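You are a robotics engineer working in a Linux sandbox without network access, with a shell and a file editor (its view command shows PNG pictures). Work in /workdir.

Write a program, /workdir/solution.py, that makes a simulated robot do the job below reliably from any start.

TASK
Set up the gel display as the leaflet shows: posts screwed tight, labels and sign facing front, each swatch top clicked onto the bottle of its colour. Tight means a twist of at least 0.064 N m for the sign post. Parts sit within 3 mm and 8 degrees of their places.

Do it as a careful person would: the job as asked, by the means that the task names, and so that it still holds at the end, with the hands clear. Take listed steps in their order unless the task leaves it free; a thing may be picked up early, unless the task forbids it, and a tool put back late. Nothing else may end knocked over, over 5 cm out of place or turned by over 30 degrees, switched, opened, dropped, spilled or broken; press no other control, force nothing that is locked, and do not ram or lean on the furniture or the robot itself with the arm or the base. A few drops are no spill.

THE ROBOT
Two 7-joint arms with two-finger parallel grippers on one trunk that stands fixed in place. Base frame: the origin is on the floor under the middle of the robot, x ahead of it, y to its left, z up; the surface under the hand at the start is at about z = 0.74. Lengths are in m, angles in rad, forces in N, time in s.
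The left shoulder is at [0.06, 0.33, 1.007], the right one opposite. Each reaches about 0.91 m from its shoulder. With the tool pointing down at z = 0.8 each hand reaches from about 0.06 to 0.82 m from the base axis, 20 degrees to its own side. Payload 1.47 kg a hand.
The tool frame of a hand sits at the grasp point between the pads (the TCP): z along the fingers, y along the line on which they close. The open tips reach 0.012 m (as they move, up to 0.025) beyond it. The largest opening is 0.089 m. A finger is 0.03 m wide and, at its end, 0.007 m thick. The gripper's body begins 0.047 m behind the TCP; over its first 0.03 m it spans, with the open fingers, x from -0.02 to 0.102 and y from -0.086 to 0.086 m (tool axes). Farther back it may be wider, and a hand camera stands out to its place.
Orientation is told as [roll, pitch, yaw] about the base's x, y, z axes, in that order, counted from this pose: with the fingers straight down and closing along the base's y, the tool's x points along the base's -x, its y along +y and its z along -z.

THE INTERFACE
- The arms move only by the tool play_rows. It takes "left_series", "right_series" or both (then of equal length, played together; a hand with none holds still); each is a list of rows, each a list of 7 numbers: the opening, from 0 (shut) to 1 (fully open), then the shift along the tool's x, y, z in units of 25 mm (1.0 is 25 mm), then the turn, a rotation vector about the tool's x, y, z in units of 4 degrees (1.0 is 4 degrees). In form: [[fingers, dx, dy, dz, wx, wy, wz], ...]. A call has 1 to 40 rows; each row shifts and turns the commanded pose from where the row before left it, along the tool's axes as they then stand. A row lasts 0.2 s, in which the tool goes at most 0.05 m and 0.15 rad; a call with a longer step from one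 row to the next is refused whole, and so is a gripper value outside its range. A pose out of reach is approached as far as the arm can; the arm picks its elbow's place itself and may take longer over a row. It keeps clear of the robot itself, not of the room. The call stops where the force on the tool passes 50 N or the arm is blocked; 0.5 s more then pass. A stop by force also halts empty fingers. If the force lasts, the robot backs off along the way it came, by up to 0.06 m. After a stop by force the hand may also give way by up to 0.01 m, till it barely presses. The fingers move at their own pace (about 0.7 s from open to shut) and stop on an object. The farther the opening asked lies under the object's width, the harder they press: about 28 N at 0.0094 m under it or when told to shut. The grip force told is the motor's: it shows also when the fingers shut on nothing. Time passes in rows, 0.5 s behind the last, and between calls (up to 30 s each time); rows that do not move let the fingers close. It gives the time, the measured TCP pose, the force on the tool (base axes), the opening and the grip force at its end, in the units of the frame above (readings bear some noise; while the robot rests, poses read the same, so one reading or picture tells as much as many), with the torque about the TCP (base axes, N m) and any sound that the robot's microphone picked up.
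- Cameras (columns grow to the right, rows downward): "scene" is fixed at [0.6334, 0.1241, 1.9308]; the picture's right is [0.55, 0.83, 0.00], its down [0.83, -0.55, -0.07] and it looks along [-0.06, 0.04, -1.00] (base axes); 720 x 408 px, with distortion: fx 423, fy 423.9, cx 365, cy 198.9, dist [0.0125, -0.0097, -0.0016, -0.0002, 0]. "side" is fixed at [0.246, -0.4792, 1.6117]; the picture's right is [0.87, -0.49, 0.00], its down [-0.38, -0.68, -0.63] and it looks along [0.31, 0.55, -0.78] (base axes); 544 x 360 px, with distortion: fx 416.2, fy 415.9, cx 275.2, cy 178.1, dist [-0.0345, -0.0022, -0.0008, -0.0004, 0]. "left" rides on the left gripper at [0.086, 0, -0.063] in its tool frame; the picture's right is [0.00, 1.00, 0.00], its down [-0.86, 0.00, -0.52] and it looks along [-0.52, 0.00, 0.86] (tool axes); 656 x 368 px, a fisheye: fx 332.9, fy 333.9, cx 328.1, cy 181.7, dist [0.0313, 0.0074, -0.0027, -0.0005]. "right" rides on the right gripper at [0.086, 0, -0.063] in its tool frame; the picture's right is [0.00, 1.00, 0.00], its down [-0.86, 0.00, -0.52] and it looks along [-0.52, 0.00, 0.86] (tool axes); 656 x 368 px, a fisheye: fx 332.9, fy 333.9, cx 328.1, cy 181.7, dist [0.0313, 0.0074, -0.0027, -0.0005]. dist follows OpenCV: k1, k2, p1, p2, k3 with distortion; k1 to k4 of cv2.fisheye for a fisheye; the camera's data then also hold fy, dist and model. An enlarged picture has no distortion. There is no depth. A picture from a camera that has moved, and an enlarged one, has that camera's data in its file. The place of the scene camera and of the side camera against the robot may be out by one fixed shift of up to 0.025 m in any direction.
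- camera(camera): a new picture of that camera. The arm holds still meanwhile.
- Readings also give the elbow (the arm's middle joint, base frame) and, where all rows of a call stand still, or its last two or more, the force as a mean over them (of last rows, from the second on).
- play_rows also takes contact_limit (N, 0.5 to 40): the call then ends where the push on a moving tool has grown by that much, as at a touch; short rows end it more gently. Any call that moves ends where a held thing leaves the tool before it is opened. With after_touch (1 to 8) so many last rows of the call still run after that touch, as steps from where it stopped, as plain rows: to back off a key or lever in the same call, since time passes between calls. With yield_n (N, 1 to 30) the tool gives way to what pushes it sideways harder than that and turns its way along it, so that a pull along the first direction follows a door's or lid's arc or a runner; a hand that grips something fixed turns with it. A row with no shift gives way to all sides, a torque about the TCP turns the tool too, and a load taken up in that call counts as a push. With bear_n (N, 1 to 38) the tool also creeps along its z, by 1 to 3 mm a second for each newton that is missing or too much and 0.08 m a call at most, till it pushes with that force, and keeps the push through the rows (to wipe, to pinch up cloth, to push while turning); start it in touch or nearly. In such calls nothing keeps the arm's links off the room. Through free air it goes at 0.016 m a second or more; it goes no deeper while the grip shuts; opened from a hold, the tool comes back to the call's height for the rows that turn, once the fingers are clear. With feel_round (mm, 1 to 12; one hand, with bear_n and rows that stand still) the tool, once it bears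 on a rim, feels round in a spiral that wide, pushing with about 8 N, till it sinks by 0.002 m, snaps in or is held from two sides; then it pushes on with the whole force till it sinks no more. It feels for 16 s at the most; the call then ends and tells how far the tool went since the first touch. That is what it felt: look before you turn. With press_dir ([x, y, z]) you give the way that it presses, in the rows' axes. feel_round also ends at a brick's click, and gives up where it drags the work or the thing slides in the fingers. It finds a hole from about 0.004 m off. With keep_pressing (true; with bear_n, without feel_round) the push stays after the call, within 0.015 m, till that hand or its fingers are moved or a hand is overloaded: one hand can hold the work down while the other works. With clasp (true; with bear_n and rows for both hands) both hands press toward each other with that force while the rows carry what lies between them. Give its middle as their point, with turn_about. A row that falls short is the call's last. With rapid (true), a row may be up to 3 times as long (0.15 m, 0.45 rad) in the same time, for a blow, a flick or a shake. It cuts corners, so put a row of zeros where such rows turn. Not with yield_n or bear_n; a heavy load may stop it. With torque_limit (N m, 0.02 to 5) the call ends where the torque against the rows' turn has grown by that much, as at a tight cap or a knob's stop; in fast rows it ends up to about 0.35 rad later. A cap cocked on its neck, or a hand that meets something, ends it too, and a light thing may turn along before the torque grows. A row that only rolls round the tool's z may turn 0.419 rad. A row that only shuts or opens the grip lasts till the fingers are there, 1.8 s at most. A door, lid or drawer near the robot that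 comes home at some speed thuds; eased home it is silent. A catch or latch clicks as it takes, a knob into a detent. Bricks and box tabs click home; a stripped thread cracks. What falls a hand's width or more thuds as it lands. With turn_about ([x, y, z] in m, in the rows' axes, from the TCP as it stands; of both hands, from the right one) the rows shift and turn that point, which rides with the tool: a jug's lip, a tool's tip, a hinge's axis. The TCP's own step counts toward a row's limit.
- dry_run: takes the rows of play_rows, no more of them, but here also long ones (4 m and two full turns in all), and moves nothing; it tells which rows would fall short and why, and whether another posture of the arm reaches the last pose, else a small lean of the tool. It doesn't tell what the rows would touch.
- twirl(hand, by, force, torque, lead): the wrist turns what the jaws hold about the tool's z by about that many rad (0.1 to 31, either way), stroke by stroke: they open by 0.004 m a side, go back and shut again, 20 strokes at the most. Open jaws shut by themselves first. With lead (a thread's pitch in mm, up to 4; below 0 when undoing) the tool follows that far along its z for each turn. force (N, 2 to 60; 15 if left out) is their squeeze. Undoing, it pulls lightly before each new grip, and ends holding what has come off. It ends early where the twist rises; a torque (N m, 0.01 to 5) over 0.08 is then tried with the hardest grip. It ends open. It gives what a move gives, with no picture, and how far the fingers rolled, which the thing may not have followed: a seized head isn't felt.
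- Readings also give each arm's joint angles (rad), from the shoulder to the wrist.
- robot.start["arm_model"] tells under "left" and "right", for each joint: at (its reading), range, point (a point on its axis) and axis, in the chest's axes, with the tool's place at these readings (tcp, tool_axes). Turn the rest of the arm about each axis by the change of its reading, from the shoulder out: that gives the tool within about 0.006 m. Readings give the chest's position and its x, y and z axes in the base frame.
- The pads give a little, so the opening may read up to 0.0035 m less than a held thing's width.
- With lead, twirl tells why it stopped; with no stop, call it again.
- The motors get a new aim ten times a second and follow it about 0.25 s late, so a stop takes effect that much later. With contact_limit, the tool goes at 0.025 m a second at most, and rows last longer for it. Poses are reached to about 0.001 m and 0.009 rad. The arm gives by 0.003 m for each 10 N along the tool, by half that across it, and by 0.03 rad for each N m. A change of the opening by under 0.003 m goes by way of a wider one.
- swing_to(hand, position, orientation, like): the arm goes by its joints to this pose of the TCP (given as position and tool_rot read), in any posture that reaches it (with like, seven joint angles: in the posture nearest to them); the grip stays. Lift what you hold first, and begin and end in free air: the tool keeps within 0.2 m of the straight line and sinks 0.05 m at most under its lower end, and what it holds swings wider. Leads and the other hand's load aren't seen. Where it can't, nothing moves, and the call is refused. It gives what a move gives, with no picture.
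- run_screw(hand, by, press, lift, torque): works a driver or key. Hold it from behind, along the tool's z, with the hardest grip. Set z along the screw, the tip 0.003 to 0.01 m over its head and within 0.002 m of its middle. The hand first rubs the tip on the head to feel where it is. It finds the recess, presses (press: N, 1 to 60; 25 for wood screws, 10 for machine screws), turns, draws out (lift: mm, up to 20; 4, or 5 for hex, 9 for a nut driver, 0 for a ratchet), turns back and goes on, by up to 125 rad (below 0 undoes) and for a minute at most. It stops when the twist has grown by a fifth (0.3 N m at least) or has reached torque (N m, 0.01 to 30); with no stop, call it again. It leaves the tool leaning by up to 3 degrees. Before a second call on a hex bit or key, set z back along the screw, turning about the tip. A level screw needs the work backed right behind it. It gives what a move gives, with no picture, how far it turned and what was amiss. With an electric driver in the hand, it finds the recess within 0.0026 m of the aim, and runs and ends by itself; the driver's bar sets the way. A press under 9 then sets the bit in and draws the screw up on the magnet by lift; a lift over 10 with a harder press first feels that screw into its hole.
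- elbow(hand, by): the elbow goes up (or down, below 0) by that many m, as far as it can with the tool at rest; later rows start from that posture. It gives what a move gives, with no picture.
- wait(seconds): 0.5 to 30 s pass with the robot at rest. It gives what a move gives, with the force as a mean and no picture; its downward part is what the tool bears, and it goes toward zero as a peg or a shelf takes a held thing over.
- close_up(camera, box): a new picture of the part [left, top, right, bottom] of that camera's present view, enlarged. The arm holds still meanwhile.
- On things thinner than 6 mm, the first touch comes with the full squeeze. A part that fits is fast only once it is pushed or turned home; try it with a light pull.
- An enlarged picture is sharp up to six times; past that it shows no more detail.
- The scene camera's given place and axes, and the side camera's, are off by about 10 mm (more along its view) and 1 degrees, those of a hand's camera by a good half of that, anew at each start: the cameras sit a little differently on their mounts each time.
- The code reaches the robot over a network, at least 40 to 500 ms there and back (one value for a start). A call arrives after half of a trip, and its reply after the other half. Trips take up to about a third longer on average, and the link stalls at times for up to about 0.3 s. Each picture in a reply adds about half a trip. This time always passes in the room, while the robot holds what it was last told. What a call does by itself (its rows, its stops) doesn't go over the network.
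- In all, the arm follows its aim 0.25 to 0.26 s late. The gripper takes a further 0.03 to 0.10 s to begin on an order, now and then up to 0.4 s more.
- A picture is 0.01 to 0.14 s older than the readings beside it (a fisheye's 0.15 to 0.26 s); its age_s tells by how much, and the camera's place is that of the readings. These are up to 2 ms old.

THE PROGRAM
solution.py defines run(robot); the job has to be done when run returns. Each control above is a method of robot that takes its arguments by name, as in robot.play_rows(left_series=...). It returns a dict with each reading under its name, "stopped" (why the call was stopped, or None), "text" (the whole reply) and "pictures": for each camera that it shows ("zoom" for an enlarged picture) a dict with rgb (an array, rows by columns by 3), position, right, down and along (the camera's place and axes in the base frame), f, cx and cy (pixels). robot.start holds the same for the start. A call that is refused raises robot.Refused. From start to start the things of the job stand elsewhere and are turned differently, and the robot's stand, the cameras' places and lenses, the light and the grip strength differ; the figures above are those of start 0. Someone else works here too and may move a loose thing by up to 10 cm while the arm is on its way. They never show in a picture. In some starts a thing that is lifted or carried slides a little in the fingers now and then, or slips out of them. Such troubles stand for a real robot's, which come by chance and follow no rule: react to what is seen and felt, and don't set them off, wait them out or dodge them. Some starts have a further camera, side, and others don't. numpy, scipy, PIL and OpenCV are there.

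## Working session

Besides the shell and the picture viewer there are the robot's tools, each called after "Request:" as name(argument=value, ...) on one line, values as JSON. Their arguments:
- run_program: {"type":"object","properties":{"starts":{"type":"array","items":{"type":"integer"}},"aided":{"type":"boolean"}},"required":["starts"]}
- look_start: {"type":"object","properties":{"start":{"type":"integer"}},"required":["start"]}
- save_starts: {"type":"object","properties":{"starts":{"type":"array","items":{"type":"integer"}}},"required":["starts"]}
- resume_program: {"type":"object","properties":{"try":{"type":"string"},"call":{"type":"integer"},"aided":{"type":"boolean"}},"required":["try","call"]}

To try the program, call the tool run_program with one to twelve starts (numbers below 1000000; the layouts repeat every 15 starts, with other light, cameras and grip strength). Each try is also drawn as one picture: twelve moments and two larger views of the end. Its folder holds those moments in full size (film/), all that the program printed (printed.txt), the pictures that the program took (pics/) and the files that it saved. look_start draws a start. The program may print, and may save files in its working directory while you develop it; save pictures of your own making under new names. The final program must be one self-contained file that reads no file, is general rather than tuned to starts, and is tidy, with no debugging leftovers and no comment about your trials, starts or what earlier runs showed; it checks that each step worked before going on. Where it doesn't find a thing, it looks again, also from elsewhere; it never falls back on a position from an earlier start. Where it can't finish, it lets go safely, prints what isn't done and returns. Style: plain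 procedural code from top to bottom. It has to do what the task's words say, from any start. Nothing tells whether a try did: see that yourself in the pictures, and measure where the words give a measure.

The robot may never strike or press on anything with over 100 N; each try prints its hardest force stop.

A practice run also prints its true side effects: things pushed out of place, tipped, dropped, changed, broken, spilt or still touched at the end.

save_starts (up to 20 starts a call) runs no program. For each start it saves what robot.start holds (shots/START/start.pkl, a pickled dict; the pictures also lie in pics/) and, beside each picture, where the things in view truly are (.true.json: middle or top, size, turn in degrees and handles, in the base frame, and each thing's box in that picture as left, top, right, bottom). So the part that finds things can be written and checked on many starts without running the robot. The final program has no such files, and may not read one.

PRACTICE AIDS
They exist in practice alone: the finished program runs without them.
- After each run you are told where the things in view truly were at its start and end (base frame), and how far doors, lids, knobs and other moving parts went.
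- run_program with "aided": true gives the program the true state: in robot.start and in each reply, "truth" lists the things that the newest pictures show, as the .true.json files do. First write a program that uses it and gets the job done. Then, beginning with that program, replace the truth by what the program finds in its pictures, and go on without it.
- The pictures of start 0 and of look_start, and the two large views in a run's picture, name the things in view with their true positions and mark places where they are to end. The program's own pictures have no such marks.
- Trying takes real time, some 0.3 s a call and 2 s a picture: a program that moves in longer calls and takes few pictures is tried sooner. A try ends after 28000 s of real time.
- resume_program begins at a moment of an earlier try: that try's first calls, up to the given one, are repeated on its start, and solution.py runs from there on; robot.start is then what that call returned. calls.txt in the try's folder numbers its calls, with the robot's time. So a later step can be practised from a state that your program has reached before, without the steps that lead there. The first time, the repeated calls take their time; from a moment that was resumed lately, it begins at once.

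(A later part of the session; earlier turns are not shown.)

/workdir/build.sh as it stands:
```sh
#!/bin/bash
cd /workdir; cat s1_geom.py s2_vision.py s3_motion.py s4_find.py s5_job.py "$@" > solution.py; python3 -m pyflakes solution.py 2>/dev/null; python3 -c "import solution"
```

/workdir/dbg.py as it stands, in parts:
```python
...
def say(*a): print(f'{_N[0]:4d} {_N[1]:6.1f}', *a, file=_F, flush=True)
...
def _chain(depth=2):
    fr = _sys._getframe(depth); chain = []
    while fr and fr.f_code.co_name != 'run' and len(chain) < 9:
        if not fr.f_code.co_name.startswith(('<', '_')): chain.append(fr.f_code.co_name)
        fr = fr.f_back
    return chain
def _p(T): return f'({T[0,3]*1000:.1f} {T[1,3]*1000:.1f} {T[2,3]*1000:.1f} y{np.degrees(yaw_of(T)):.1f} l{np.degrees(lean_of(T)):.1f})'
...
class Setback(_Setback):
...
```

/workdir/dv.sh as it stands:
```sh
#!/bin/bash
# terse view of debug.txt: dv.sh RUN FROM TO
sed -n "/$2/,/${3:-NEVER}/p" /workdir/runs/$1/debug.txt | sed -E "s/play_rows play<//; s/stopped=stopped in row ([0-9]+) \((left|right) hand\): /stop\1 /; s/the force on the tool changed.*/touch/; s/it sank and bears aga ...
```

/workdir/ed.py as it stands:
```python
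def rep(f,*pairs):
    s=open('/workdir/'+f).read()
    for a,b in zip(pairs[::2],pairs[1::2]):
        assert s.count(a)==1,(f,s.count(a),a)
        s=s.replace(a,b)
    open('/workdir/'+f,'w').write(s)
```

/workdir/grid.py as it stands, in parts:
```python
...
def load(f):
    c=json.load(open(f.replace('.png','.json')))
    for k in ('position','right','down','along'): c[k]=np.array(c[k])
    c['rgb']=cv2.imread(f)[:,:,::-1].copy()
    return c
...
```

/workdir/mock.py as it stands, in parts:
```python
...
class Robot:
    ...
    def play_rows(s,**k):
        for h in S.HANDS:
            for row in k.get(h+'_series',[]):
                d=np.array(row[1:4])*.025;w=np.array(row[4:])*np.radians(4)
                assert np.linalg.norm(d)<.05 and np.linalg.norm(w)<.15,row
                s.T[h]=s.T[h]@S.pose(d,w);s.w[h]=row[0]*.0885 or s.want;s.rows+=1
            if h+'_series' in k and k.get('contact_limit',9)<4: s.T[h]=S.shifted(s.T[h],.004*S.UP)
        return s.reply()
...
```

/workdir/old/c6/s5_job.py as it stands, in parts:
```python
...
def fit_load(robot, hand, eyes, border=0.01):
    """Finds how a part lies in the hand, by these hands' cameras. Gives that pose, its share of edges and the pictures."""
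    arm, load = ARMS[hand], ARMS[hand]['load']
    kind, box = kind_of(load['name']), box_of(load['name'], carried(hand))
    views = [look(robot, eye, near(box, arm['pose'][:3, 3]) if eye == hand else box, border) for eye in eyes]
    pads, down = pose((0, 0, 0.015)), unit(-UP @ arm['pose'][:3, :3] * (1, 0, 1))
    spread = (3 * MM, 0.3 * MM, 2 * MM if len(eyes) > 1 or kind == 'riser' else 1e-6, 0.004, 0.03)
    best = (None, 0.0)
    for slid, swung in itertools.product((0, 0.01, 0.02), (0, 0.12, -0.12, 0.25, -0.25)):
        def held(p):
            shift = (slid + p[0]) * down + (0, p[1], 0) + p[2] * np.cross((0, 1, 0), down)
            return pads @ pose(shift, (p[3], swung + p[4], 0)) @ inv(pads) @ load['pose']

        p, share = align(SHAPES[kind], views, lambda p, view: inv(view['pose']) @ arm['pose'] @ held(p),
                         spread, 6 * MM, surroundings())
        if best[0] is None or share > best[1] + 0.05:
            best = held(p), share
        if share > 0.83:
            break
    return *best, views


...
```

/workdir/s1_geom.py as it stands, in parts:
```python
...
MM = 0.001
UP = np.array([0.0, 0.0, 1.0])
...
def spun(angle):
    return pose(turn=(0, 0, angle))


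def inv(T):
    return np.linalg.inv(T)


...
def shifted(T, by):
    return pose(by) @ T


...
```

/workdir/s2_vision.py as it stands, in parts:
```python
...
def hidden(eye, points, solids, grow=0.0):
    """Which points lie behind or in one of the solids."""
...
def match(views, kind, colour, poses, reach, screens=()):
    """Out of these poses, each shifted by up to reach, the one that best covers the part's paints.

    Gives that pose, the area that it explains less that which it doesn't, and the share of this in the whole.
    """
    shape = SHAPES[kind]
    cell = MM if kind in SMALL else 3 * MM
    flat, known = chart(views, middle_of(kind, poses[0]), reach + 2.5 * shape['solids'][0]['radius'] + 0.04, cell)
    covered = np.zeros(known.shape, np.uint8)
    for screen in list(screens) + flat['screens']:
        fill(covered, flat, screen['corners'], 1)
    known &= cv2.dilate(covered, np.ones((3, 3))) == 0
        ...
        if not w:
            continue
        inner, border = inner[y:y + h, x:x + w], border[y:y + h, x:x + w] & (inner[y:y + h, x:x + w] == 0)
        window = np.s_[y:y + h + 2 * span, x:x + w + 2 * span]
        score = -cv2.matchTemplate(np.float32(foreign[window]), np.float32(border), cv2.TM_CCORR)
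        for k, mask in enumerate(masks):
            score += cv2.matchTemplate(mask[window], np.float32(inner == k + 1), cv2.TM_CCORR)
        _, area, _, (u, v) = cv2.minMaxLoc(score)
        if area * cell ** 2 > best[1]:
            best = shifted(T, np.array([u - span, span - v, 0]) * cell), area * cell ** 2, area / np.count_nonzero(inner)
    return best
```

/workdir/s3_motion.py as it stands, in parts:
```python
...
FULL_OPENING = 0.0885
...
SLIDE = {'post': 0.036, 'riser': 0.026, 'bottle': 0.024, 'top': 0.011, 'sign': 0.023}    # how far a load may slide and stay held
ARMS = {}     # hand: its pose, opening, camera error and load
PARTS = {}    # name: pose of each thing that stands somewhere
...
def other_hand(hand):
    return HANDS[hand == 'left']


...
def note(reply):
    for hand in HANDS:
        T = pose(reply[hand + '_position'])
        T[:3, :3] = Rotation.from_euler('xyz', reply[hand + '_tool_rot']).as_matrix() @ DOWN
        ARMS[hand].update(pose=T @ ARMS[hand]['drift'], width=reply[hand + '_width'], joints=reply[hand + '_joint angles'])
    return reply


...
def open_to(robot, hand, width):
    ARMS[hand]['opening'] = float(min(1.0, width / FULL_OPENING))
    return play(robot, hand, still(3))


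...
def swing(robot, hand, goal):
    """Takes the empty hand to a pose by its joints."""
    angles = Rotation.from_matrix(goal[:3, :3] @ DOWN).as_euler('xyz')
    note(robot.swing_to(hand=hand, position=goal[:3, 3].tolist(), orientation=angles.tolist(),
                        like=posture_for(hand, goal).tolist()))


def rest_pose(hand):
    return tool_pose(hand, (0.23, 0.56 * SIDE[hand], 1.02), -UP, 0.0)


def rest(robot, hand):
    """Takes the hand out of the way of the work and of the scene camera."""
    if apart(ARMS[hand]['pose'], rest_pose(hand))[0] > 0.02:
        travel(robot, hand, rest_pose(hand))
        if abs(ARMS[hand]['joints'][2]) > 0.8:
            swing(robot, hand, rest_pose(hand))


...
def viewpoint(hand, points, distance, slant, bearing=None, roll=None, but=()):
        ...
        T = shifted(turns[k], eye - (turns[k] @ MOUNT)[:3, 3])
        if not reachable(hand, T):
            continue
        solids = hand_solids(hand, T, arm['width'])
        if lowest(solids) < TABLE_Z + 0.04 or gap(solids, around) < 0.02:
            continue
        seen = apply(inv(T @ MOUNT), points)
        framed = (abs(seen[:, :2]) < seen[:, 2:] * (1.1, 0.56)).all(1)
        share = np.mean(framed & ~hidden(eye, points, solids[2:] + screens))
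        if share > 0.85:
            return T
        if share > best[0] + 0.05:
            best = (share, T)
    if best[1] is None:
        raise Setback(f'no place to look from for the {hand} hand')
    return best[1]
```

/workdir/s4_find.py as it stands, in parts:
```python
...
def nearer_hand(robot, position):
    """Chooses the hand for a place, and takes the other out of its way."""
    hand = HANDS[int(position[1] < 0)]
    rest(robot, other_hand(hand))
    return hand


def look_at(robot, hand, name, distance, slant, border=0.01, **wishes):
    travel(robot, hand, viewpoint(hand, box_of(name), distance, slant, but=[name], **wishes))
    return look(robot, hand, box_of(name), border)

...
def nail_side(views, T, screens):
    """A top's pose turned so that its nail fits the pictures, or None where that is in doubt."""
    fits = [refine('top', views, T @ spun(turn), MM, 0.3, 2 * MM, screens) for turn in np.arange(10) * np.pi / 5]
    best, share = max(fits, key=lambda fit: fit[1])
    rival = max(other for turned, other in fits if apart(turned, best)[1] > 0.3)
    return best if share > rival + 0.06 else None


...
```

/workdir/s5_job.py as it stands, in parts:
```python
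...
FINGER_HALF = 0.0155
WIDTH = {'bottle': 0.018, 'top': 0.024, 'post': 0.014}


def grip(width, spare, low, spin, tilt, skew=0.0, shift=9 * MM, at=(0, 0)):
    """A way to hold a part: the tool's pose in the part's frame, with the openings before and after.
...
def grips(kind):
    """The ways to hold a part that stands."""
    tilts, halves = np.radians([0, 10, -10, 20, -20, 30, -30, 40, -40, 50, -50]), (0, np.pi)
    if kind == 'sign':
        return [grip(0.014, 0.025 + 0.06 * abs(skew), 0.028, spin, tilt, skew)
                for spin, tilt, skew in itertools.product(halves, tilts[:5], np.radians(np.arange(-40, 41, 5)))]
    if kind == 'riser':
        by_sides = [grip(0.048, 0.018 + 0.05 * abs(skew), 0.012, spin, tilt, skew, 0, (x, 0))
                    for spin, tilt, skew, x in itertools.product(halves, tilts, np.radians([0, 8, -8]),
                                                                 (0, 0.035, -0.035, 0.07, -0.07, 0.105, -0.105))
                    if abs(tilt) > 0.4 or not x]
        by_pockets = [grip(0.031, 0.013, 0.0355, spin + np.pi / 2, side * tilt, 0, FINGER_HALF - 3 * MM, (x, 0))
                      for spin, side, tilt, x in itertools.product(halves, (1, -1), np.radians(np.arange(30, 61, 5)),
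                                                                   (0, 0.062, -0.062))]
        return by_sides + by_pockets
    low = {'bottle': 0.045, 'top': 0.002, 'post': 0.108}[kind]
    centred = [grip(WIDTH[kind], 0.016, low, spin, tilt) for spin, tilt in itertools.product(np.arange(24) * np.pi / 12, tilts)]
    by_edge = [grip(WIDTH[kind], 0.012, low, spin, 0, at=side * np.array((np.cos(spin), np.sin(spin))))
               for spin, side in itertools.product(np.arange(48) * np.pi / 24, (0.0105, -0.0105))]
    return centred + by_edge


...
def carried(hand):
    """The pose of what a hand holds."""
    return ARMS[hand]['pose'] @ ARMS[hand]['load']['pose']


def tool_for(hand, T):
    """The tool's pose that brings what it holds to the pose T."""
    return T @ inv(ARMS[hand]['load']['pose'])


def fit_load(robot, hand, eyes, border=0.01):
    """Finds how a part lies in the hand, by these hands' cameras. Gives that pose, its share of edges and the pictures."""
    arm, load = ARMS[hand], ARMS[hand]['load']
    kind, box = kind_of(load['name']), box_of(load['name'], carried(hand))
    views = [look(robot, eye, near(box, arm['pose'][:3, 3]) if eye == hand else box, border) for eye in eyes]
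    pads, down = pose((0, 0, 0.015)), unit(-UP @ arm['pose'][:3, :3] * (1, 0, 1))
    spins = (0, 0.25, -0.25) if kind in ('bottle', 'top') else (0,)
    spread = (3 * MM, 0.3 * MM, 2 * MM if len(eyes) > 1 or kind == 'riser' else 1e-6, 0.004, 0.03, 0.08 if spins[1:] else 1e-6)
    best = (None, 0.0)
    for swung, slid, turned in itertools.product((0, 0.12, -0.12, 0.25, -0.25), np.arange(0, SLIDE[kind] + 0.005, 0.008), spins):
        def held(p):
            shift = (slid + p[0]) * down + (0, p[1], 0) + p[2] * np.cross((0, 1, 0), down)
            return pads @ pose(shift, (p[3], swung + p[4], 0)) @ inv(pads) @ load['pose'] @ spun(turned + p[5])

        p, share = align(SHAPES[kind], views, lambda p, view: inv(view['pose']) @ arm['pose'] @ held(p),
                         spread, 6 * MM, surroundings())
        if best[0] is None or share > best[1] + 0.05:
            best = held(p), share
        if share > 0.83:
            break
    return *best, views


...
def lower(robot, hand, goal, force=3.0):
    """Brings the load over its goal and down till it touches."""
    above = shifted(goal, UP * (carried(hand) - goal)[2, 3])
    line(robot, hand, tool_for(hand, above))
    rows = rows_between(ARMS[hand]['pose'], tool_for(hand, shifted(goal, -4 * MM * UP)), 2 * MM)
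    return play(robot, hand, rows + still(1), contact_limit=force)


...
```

```bash
cd /workdir && for f in runs/02[1-4,6-7]_start*/debug.txt; do awk -v f=$f '/INSTALL|ASIDE/{n=$4" "$5} / close_on /{c=$5" "$6" "$7" "$8" "$9} /SETBACK.*(left the tool|not rightly|slid)/{print f, "|", c, "|", substr($0,12,75)}' $f; done | sed 's/runs.//; s/.debug.txt//' | cut -c1-170; ls -d runs/02[1-4,6-7]_start* | wc -l; ./dv.sh 027_start104 'INSTALL purple top' 'INSTALL pink top' | cut -c1-140 | head -90
```

```text
021_start1 | top pic129 share 0.96 d |  SETBACK the blue top has slid in the right hand measure_load<seat<install<
022_start10 | top pic18 share 0.94 d |  SETBACK the blue top has slid in the right hand measure_load<set_down<move
022_start10 | top pic97 share 0.87 d |  SETBACK the right hand was stopped: stopped in row 12 (right hand): the he
022_start6 | top pic85 share 0.97 d |  SETBACK the right hand was stopped: stopped in row 7 (right hand): the hel
024_start6 | bottle pic55 share 0.99 d |  SETBACK the left hand was stopped: stopped in row 10 (left hand): the held
024_start9 | bottle pic110 share 0.99 d |  SETBACK the pink bottle is not rightly in the left hand check_hold<pick_up
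024_start9 | bottle pic110 share 0.99 d |  SETBACK the left hand was stopped: stopped in row 3 (left hand): the held 
024_start9 | top pic140 share 0.89 d |  SETBACK the right hand was stopped: stopped in row 22 (right hand): the he
026_start104 | riser pic41 share 1.00 d |  SETBACK the left hand was stopped: stopped in row 10 (left hand): the held
026_start104 | top pic166 share 0.89 d |  SETBACK the purple top is not rightly in the right hand check_hold<pick_up
026_start104 | top pic166 share 0.89 d |  SETBACK the purple top is not rightly in the right hand check_hold<measure
026_start104 | top pic166 share 0.89 d |  SETBACK the purple top is not rightly in the right hand check_hold<set_dow
026_start104 | top pic166 share 0.89 d |  SETBACK the purple top is not rightly in the right hand check_hold<measure
026_start104 | top pic166 share 0.89 d |  SETBACK the purple top is not rightly in the right hand check_hold<set_dow
026_start104 | top pic166 share 0.89 d |  SETBACK the purple top is not rightly in the right hand check_hold<measure
026_start104 | top pic166 share 0.89 d |  SETBACK the purple top is not rightly in the right hand check_hold<set_dow
026_start106 | top pic141 share 0.94 d |  SETBACK the right hand was stopped: stopped in row 7 (right hand): the hel
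027_start101 | top pic147 share 0.97 d |  SETBACK the right hand was stopped: stopped in row 21 (right hand): the he
027_start104 | top pic139 share 0.92 d |  SETBACK the left hand was stopped: stopped in row 8 (left hand): the held 
027_start104 | top pic149 share 0.97 d |  SETBACK the left hand was stopped: stopped in row 12 (left hand): the held
027_start109 | top pic107 share 0.97 d |  SETBACK the green top has slid in the right hand measure_load<seat<fetch<i
35
 523 1717.4 INSTALL purple top
 525 1725.6 refine inspect top pic133 share 0.78 d [0.5 0.4 0. ] 0.0
 527 1731.5 refine inspect top pic134 share 0.76 d [0.3 0.1 0. ] 0.0
 527 1731.5 refine inspect top pic134 share 0.95 d [0. 0. 0.] 0.0
 527 1731.5 inspected purple top (770.8 -26.5 740.0 y-109.7 l0.0) 
 529 1745.5 close_on left purple top cost 40 roll 0.99
 533 1759.5 refine close_on top pic135 share 0.93 d [-0.4 0.5 0. ] 1.2
 534 1763.5 close_on<take_hold cl5 z 0.7715 F [0.3, -0.8, -0.1] w 0.0395
 535 1765.2 width 0.0242 err [0.3 0.3 0.4] lag [-0.6 -0.1 1.9] [-0.6 -0.6 1.6]
 537 1769.1 set_down (430.0 280.0 740.0 y0.0 l0.0)
 540 1782.0 load pic136 share 0.80 d [ 0.6 -0.5 -0.5] 2.2 
 542 1787.1 lower<set_down cl2.0 z 0.7716 F [-0.1, -0.4, 0.2] w 0.0242 stop10 touch
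 546 1794.2 elbow travel<look_at<inspect {'by': 0.3} z 0.8028 F [-0.2, -0.5, -0.1] w 0.0397 [ 0.7 -0.1 -0.2 2.7 -1.3 0.7 2.4]
 549 1805.0 refine inspect top pic137 share 0.94 d [-0. 0.1 0. ] 0.0
 550 1807.6 elbow travel<look_at<inspect {'by': 0.3} z 0.8436 F [-0.7, -0.7, 0.2] w 0.0397 [ 1. -0.3 -0.7 2.7 -0.3 0.7 -1.7]
 552 1813.1 refine inspect top pic138 share 0.95 d [-0. 0.2 0. ] 0.0
 552 1813.1 refine inspect top pic138 share 0.92 d [ 0. -0. 0.] 0.0
 552 1813.1 inspected purple top (430.6 280.6 740.0 y0.8 l0.0) 
 552 1813.1 close_on left purple top cost 0 roll 1.69
 555 1823.8 refine close_on top pic139 share 0.92 d [ 0. -0.5 0. ] 0.8
 556 1827.8 close_on<take_hold cl5 z 0.7675 F [-0.5, 1.5, 0.5] w 0.0397
 557 1829.6 width 0.0235 err [0.5 0.6 0.5] lag [-0.7 0.4 1.1] [-1.3 0.1 0.6]
 560 1836.3 move<travel {} z 0.8642 F [-0.5, -0.4, 1.3] w 0.0 stop8 the held thing left the tool; the commanded pose is now the 
 560 1836.3 SETBACK the left hand was stopped: stopped in row 8 (left hand): the held thing left the tool; the commanded pose is now the mea
 569 1852.1 refine survey plinth pic143 share 0.97 d [0.8 0.3 0. ] 0.6
 570 1856.6 elbow travel<audit<survey {'by': 0.3} z 1.0169 F [-0.7, 0.0, 0.6] w 0.0403 [-0.5 -0.7 -0.3 2.5 -0.2 1.4 0.2]
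 574 1868.6 refine audit plinth pic145 share 0.98 d [-0.8 0.2 0. ] 0.5
 574 1868.6 refine see_at_place bottle pic145 share 0.93 d [-0.2 -0.4 -0.5] 5.5
 574 1868.6 refine see_at_place top pic145 share 0.48 d [-3.2 1.2 -8.7] 1.7
 574 1868.6 refine see_at_place top pic145 share 0.33 d [-4.6 -2.1 1.6] 1.9
 575 1872.3 elbow travel<look_at<see_at_place {'by': 0.3} z 1.0245 F [0.3, 0.6, 0.2] w 0.0403 [ 0.3 -0.8 0.2 2.6 0.2 1.1 2.3]
 577 1876.6 refine see_at_place top pic146 share 0.28 d [2.2 4.6 0. ] 2.8
 577 1876.6 refine see_at_place top pic146 share 0.13 d [ 3.7 -1.6 0. ] 1.2
 577 1876.6 AUDIT there 17 fitted 17
 577 1876.6 found missing [] (466.4 34.4 740.0 y-169.6 l0.0)
 577 1876.6 INSTALL purple top
 580 1891.2 refine inspect top pic147 share 0.96 d [-0.9 -0.7 -0.5] 18.4
 582 1896.5 refine inspect top pic148 share 0.75 d [1. 0.7 0.7] 6.2
 582 1896.5 refine lying_side top pic148 share 0.76 d [ 0. -0. 0.] 0.0
 582 1896.5 refine lying_side top pic148 share 0.75 d [ 0. -0. 0.] 44.4
 582 1896.5 refine lying_side top pic148 share 0.70 d [ 0. 0. -0.] 77.9
 582 1896.5 refine lying_side top pic148 share 0.68 d [ 0.1 -0. -0. ] 36.1
 582 1896.5 refine lying_side top pic148 share 0.70 d [-0.2 0.1 -0. ] 3.0
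 582 1896.5 refine lying_side top pic148 share 0.67 d [-0. 0. -0.1] 47.4
 582 1896.5 refine lying_side top pic148 share 0.68 d [-0.9 -0.6 -0.7] 21.8
 582 1896.5 refine lying_side top pic148 share 0.75 d [-0. 0. -0.] 43.8
 582 1896.5 refine inspect top pic148 share 0.75 d [ 0. 0. -0.] 0.1
 582 1896.5 inspected purple top (428.3 244.1 752.6 y-19.3 l93.1) 
 582 1896.5 close_on left purple top cost 0 roll -1.47
 585 1907.7 refine close_on top pic149 share 0.97 d [-0.8 -0.2 -0.4] 3.4
 586 1911.2 close_on<take_hold cl5 z 0.7662 F [0.6, 0.5, -0.2] w 0.0387
 587 1913.0 width 0.0235 err [ 0.9 -0.3 -1.2] lag [ 0.2 -0.7 -0.6] [0.4 0.1 0.7]
 589 1917.0 set_down (432.3 286.1 752.6 y-19.3 l93.1)
 590 1920.3 move<travel {} z 0.852 F [0.3, -0.6, -0.1] w 0.0002 stop12 the held thing left the tool; the commanded pose is now the heard=thu
 590 1920.3 SETBACK the left hand was stopped: stopped in row 12 (left hand): the held thing left the tool; the commanded pose is now the me
 599 1935.0 refine survey plinth pic153 share 0.98 d [ 0.8 -0.2 0. ] 0.5
 600 1939.8 elbow travel<audit<survey {'by': 0.3} z 1.0176 F [-0.5, -0.4, -0.2] w 0.0399 [-0.7 -0.7 -0.2 2.5 -0.1 1.3 0.1]
 604 1951.9 refine audit plinth pic155 share 0.98 d [-0.6 0.2 0. ] 0.5
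 604 1951.9 refine see_at_place bottle pic155 share 0.93 d [-0.1 -0.7 -0.7] 5.5
 604 1951.9 refine see_at_place top pic155 share 0.44 d [-3.6 -0.7 -3.3] 2.1
 604 1951.9 refine see_at_place top pic155 share 0.34 d [-4.8 -0.6 2.5] 0.2
 605 1955.7 elbow travel<look_at<see_at_place {'by': 0.3} z 1.0254 F [-0.2, 1.1, -0.1] w 0.0399 [ 0.5 -0.7 0.1 2.6 0.1 1.1 2.5]
 607 1960.0 refine see_at_place top pic156 share 0.31 d [1.8 4.9 0. ] 2.0
 607 1960.0 refine see_at_place top pic156 share 0.15 d [ 3.2 -1.5 0. ] 4.1
 607 1960.0 AUDIT there 17 fitted 17
 607 1960.0 found missing [] (466.6 34.4 740.0 y-169.6 l0.0)
 607 1960.0 INSTALL purple top
 610 1975.6 refine inspect top pic157 share 0.93 d [-1.5 0.1 -1.3] 9.2
 612 1980.7 refine inspect top pic158 share 0.88 d [ 0.3 0.1 -0.4] 30.7
 612 1980.7 refine lying_side top pic158 share 0.89 d [-0. 0. -0.1] 3.3
 612 1980.7 refine lying_side top pic158 share 0.79 d [ 0. -0. -0.6] 22.8
 612 1980.7 refine lying_side top pic158 share 0.89 d [-0. 0. -0.] 16.3
 612 1980.7 refine lying_side top pic158 share 0.87 d [0. 0. 0.] 32.8
 612 1980.7 refine lying_side top pic158 share 0.91 d [-0. 0. -0.4] 7.1
 612 1980.7 refine lying_side top pic158 share 0.91 d [-0. 0. -0.5] 51.9
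 612 1980.7 refine lying_side top pic158 share 0.86 d [-0. 0. -0.] 16.4
 612 1980.7 refine lying_side top pic158 share 0.85 d [-0. 0. 0.] 12.0
 612 1980.7 refine inspect top pic158 share 0.91 d [ 0. -0. 0.1] 1.9
 612 1980.7 inspected purple top (527.8 227.1 755.8 y-34.5 l110.9) 
 612 1980.7 close_on left purple top cost 10 roll -1.31
 615 1990.7 refine close_on top pic159 share 0.92 d [-0.1 0.6 -0.3] 2.2
 616 1994.2 close_on<take_hold cl5 z 0.772 F [0.2, 0.6, 0.0] w 0.0377
 617 1996.2 width 0.0241 err [ 0.3 0.6 -0.1] lag [-0.9 0.7 0.4] [-0.3 1. 0.2]
 619 2000.1 set_down (429.6 277.7 750.0 y42.2 l20.9)
 620 2001.5 elbow travel<set_down<fetch {'by': 0.3} z 0.7969 F [0.3, -0.7, 0.4] w 0.0241 [ 0.3 0.4 -0.3 2.1 0.8 1. 0.8]
 622 2009.7 load pic160 share 0.93 d [-0.6 -0.1 0.4] 2.1 
 624 2015.3 lower<set_down cl2.0 z 0.7668 F [-0.7, 0.0, 0.2] w 0.0241 stop12 touch
 628 2022.4 elbow travel<look_at<inspect {'by': 0.3} z 0.7858 F [0.4, -0.2, -0.9] w 0.038 [ 0.8 0.4 -0.1 2.2 -0.8 1.2 2.7]
 631 2034.1 refine inspect top pic161 share 0.72 d [-0.5 0.1 0. ] 0.0
 633 2041.6 refine inspect top pic162 share 0.70 d [0.3 0.1 0. ] 0.0
```

```bash
cd /workdir && export OMP_NUM_THREADS=1; python3 - <<'EOF'
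from ed import rep
rep('s5_job.py',"""    centred = [grip(WIDTH[kind], 0.016, low, spin, tilt) for spin, tilt in itertools.product(np.arange(24) * np.pi / 12, tilts)]
    by_edge = [grip(WIDTH[kind], 0.012, low, spin, 0, at=side * np.array((np.cos(spin), np.sin(spin))))
               for spin, side in itertools.product(np.arange(48) * np.pi / 24, (0.0105, -0.0105))]
""","""    spins = (np.arange(FACETS[kind]) + 0.5) * 2 * np.pi / FACETS[kind]    # held by its flats, a part doesn't turn in the pads
    centred = [grip(WIDTH[kind], 0.016, low, spin, tilt) for spin, tilt in itertools.product(spins, tilts)]
    by_edge = [grip(WIDTH[kind], 0.012, low, spin, 0, at=side * np.array((np.cos(spin), np.sin(spin))))
               for spin, side in itertools.product(spins, (0.0105, -0.0105))]
""",
"""WIDTH = {'bottle': 0.018, 'top': 0.024, 'post': 0.014}
""","""WIDTH = {'bottle': 0.018, 'top': 0.024, 'post': 0.014}
FACETS = {'bottle': 16, 'top': 12, 'post': 24}
""",
"""    spins = (0, 0.25, -0.25) if kind in ('bottle', 'top') else (0,)
    spread = (3 * MM, 0.3 * MM, 2 * MM if len(eyes) > 1 or kind == 'riser' else 1e-6, 0.004, 0.03, 0.08 if spins[1:] else 1e-6)
    best = (None, 0.0)
    for swung, slid, turned in itertools.product((0, 0.12, -0.12, 0.25, -0.25), np.arange(0, SLIDE[kind] + 0.005, 0.008), spins):
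""","""    spread = (3 * MM, 0.3 * MM, 2 * MM if len(eyes) > 1 or kind == 'riser' else 1e-6, 0.004, 0.03)
    best = (None, 0.0)
    for swung, slid in itertools.product((0, 0.12, -0.12, 0.25, -0.25), (*np.arange(0, SLIDE[kind] + 0.005, 0.008), -0.008)):
""",
"""@ inv(pads) @ load['pose'] @ spun(turned + p[5])""","""@ inv(pads) @ load['pose']""",
"""tool_for(hand, shifted(goal, -4 * MM * UP)), 2 * MM)""","""tool_for(hand, shifted(goal, -0.03 * UP)), 2 * MM)""")
rep('s2_vision.py',"""        if area * cell ** 2 > best[1]:
            best = shifted(T, np.array([u - span, span - v, 0]) * cell), area * cell ** 2, area / np.count_nonzero(inner)
""","""        if area / flat['f'] ** 2 > best[1]:
            shift = np.array([u - span, span - v, 0]) * cell
            best = shifted(T, shift), area / flat['f'] ** 2, area / np.count_nonzero(inner)
""",
"Gives that pose, the area that it explains less that which it doesn't, and the share of this in the whole.",
"Gives that pose, the area in view that it explains less that which it doesn't, and the share of this in the whole.")
rep('s3_motion.py',"hidden(eye, points, solids[2:] + screens))","hidden(eye, points, solids[2:] + screens, -MM))",
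"""def rest(robot, hand):
""","""def twisted(hand):
    return abs(ARMS[hand]['joints'][2]) > 0.8


def rest(robot, hand):
""",
"""        if abs(ARMS[hand]['joints'][2]) > 0.8:
            swing(robot, hand, rest_pose(hand))
""","""    if twisted(hand):
        swing(robot, hand, rest_pose(hand))
""")
rep('s4_find.py',"share > rival + 0.06","share > rival + 0.035",
"""    rest(robot, other_hand(hand))
    return hand


def look_at""","""    rest(robot, other_hand(hand))
    if twisted(hand):
        rest(robot, hand)
    return hand


def look_at""")
EOF
cat runs/027_start*/debug.txt | grep " swing_to " | sed -E 's/.*\[ *([-0-9. ]+)\]$/\1/' | awk '{v=$3<0?-$3:$3; h[int(v*5)]++} END{for(i=0;i<16;i++) printf "%.1f:%d ", i/5, h[i]; print ""}'
sed -i "s/s.T\[h\]=S.shifted(s.T\[h\],.004\*S.UP)/s.T[h]=S.shifted(s.T[h],.03*S.UP)/" mock.py; grep -n "contact_limit" mock.py; ./build.sh; time python3 mock.py 0 1 2 3 4 5 6 7 8 9 10 11 12 13 14
```

```text
0.0:0 0.2:17 0.4:0 0.6:0 0.8:0 1.0:0 1.2:0 1.4:0 1.6:0 1.8:0 2.0:0 2.2:0 2.4:0 2.6:0 2.8:0 3.0:0 
23:            if h+'_series' in k and k.get('contact_limit',9)<4: s.T[h]=S.shifted(s.T[h],.03*S.UP)
0 P(0.46,0.04,-160) greTl teaB pliPl44 firP10 firP secP10 secP risR30 risR redB10 oraB yelB greB redT oraT yelT greTl teaB bluB purB pinB teaT bluT purT pinT sigS22 t=1184 calls=563 cpu=34 
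1 P(0.47,0.03,-157) greT pliPl44 firP30 firP secP20 secP risR74 risR redB oraB yelB greB redT oraT yelT10 greT teaB bluB purB pinB teaT bluT purT pinT sigS52 t=1202 calls=581 cpu=31 
2 P(0.46,0.03,-18) pliPl44 firP10 firP secP secP risR40 risR redB oraB yelB10 greB redT oraT yelT greT teaB bluB purB pinB teaT bluT purT pinT sigS15 t=1120 calls=542 cpu=31 
3 P(0.49,-0.01,-23) pliP44 firP firP secP secP risR30 risR redB oraB yelB greB redT oraT yelT greT teaB bluB purB pinB teaT bluTl purT pinT sigS7 t=1112 calls=530 cpu=35 
4 P(0.46,0.03,-165) pliPl44 firP20 firP secP10 secP risR55 risR redB oraB yelB20 yelB greB redT oraT yelT greT teaB bluB purB pinB teaT bluT purT pinT sigS30 t=1136 calls=553 cpu=28 
5 P(0.48,0.02,-178) pliPl44 firP10 firP secP10 secP risR73 risR redB oraB yelB greB redT oraT yelT greT teaB bluB10 purB pinB10 teaT bluT purT pinT sigS22 t=1158 calls=546 cpu=27 
6 P(0.48,-0.01,34) pliPl44 firP10 firP secP10 secP risR12 redB oraB yelB greB redT oraT yelT greT teaB bluB purB pinB teaT bluTl purT pinT sigS30 t=1070 calls=516 cpu=26 
7 P(0.50,0.02,105) pliPl44 firP10 firP secP10 secP risR73 risR redB oraB yelB greB redT oraT yelT greT teaB bluB purB pinB teaT bluT10 purT pinT sigS22 t=1084 calls=533 cpu=27 
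8 P(0.48,-0.02,-12) bluT pliP44 firP10 firP secP10 secP risR40 risR redB20 redB oraB yelB10 greB redT oraT yelT greT teaB bluB purB pinB teaT bluT purT pinT sigS15 t=1221 calls=600 cpu=29 
9 P(0.46,0.01,-9) pliPl44 firP10 firP secP secP risR30 risR redB oraB yelB10 greB redT oraT yelT greT teaB bluB purB pinB teaT bluT purT pinT sigS15 t=1146 calls=560 cpu=32 
10 P(0.43,0.08,-61) bluT pliPl44 firP20 firP secP10 secP risR40 risR redB10 oraB yelB greB redT oraT yelT greT teaB bluB purB pinB teaT bluT purT pinT sigS30 t=1203 calls=576 cpu=35 
11 P(0.49,0.01,68) bluT redT pliPl44 firP10 firP secP10 FAIL Setback('the second post would not go home') @work>install>fetch>seat t=396 calls=195 cpu=10 
12 P(0.46,0.00,-7) pliPl44 firP10 FAIL Setback('the first post would not go home') @work>install>fetch>seat t=230 calls=109 cpu=7 
13 P(0.49,0.02,-172) firP10 firP secP10 FAIL Setback('the second post would not go home') @work>install>fetch>seat t=265 calls=141 cpu=6 
14 P(0.46,0.03,-169) pliPl44 firP10 firP secP secP risR30 risR redB10 oraB yelB greB redT oraT yelT greT teaB bluB purB pinB teaT bluT purTl40 purTl pinT sigS15 t=1181 calls=565 cpu=30 
real	3m28.686s
user	6m21.987s
sys	0m3.523s
```

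```bash
cd /workdir && export OMP_NUM_THREADS=1; sed -i "s/if h+'_series' in k and k.get('contact_limit',9)<4:/if h+'_series' in k and k.get('contact_limit',9)<4 and not any(k[h+'_series'][-1][1:]):/" mock.py; time python3 mock.py 11 12 13; cat e13.py; cat t30.py
```

```text
11 P(0.49,0.01,68) bluT redT pliPl44 firP10 firP secP10 secP risR32 risR redB oraB yelB greB redT oraT yelTl20 yelTl greT teaB bluB purB pinB teaT bluT purT pinT sigS22 t=1231 calls=596 cpu=41 
12 P(0.46,0.00,-7) pliPl44 firP10 firP secP10 secP risR10 redB oraB yelB20 yelB greB redT oraT yelT greT teaB bluB purB pinB teaT bluT purT pinT sigS15 t=1068 calls=525 cpu=37 
13 P(0.49,0.02,-172) firP10 firP secP10 secP risR40 risR redB oraB yelB greB redT oraT yelT greT teaB bluB purB pinB teaT bluT purT pinT sigS15 t=1051 calls=516 cpu=26 

# practice only: let parts fall on the way
_move, _DROPPED, _RNG = move, set(), []
_CHANCE = {'post': .4, 'riser': .7, 'bottle': .3, 'top': .4, 'sign': 1}
def move(robot, hand, rows):
    arm = ARMS[hand]
    if not _RNG: _RNG.append(np.random.default_rng(int(abs(robot.start['left_position'][0]) * 1e4) + _SEED))
    if arm['load'] and _chain()[0] == 'travel' and arm['load']['name'] not in _DROPPED and len(rows) > 12:
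        name = arm['load']['name']; _DROPPED.add(name)
        if _RNG[0].random() < _CHANCE[kind_of(name)]:
            k = int(_RNG[0].uniform(2, .6 * len(rows))); w = min(1, (arm['width'] + .008) / FULL_OPENING)
            series = [[arm['opening'] if j < k else w, *map(float, row)] for j, row in enumerate(rows[:k + 3])]
            r = note(robot.play_rows(**{hand + '_series': series})); at = carried(hand)
            open_to(robot, hand, 0); say('DROP', name, 'row', k, 'of', len(rows), _p(at), r.get('heard'), arm['width'])
            raise Setback('dropped')
    return _move(robot, hand, rows)
_SEED = 0
import mock,solution as S,numpy as np,sys,time
from multiprocessing import Pool
def one(a):
    name,x,y,yaw,side=a
    S.PARTS.clear();S.FITTED.clear();S.TIGHT.clear();mock.OUT.clear();r=mock.Robot(13)
    for h in S.HANDS: S.ARMS[h]={'opening':1.0,'drift':np.eye(4),'error':np.eye(4),'grey':np.ones(3),'load':None}
    S.note(r.start)
    for h in S.HANDS: S.swing(r,h,S.rest_pose(h))
    S.PARTS.update(mock.L[13])
    for n in S.STEPS[:S.STEPS.index(name)]:
        S.TIGHT[:]=[p for p in S.POSTS if p in S.FITTED]
        S.PARTS[n]=S.goal_of(n);S.FITTED.append(n)
    k=S.kind_of(name);lean={'bottle':90,'top':113,'post':90}[k]
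    S.PARTS[name]=S.standing(x,y,np.radians(yaw))@S.resting(k,S.pose(turn=(np.radians(lean),0,0))@S.spun(side*np.pi/2))
    t0=time.time()
    sd=S.set_down
    def set_down(robot,hand,T,*a): mock.OUT.append(f'->({T[0,3]:.2f},{T[1,3]:.2f},l{np.degrees(S.lean_of(T)):.0f})');sd(robot,hand,T,*a)
    S.set_down=set_down
    S.attempt(S.install,r,name);S.set_down=sd
    return f"{a} {' '.join(mock.OUT)} cpu {time.time()-t0:.0f}"
jobs=[(n,x,y,yaw,s) for n in ('green top','purple bottle','second post') for x,y in((.76,-.03),(.8,.47)) for yaw,s in zip((0,45,90,135,225,270),(0,1,2,3,0,1))]
with Pool(2) as p:
    for o in p.imap(one,jobs): print(o[:260],flush=True)
real	1m3.379s
user	1m43.341s
sys	0m0.614s
```

```bash
cd /workdir && export OMP_NUM_THREADS=1; cat > e14.py <<'EOF'

# practice only: let tops fall late on the way to the display
_move, _DROPPED, _RNG = move, set(), []
def move(robot, hand, rows):
    arm = ARMS[hand]
    if not _RNG: _RNG.append(np.random.default_rng(int(abs(robot.start['left_position'][0]) * 1e4)))
    if arm['load'] and _chain()[:2] == ['travel', 'seat'] and arm['load']['name'] not in _DROPPED and len(rows) > 12 and 'top' in arm['load']['name']:
        name = arm['load']['name']; _DROPPED.add(name)
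        if _RNG[0].random() < .45:
            k = int(_RNG[0].uniform(.45 * len(rows), len(rows) - 3)); w = min(1, (arm['width'] + .004) / FULL_OPENING)
            series = [[arm['opening'] if j < k else w, *map(float, row)] for j, row in enumerate(rows[:k + 3])]
            for first in range(0, len(series), 40): r = note(robot.play_rows(**{hand + '_series': series[first:first + 40]}))
            at = carried(hand)
            open_to(robot, hand, 0); say('DROP', name, 'row', k, 'of', len(rows), _p(inv(PARTS['plinth']) @ at), r.get('heard'), arm['width'])
            raise Setback('dropped')
    return _move(robot, hand, rows)
EOF
./build.sh dbg.py e14.py
```

```text
(no output)
```

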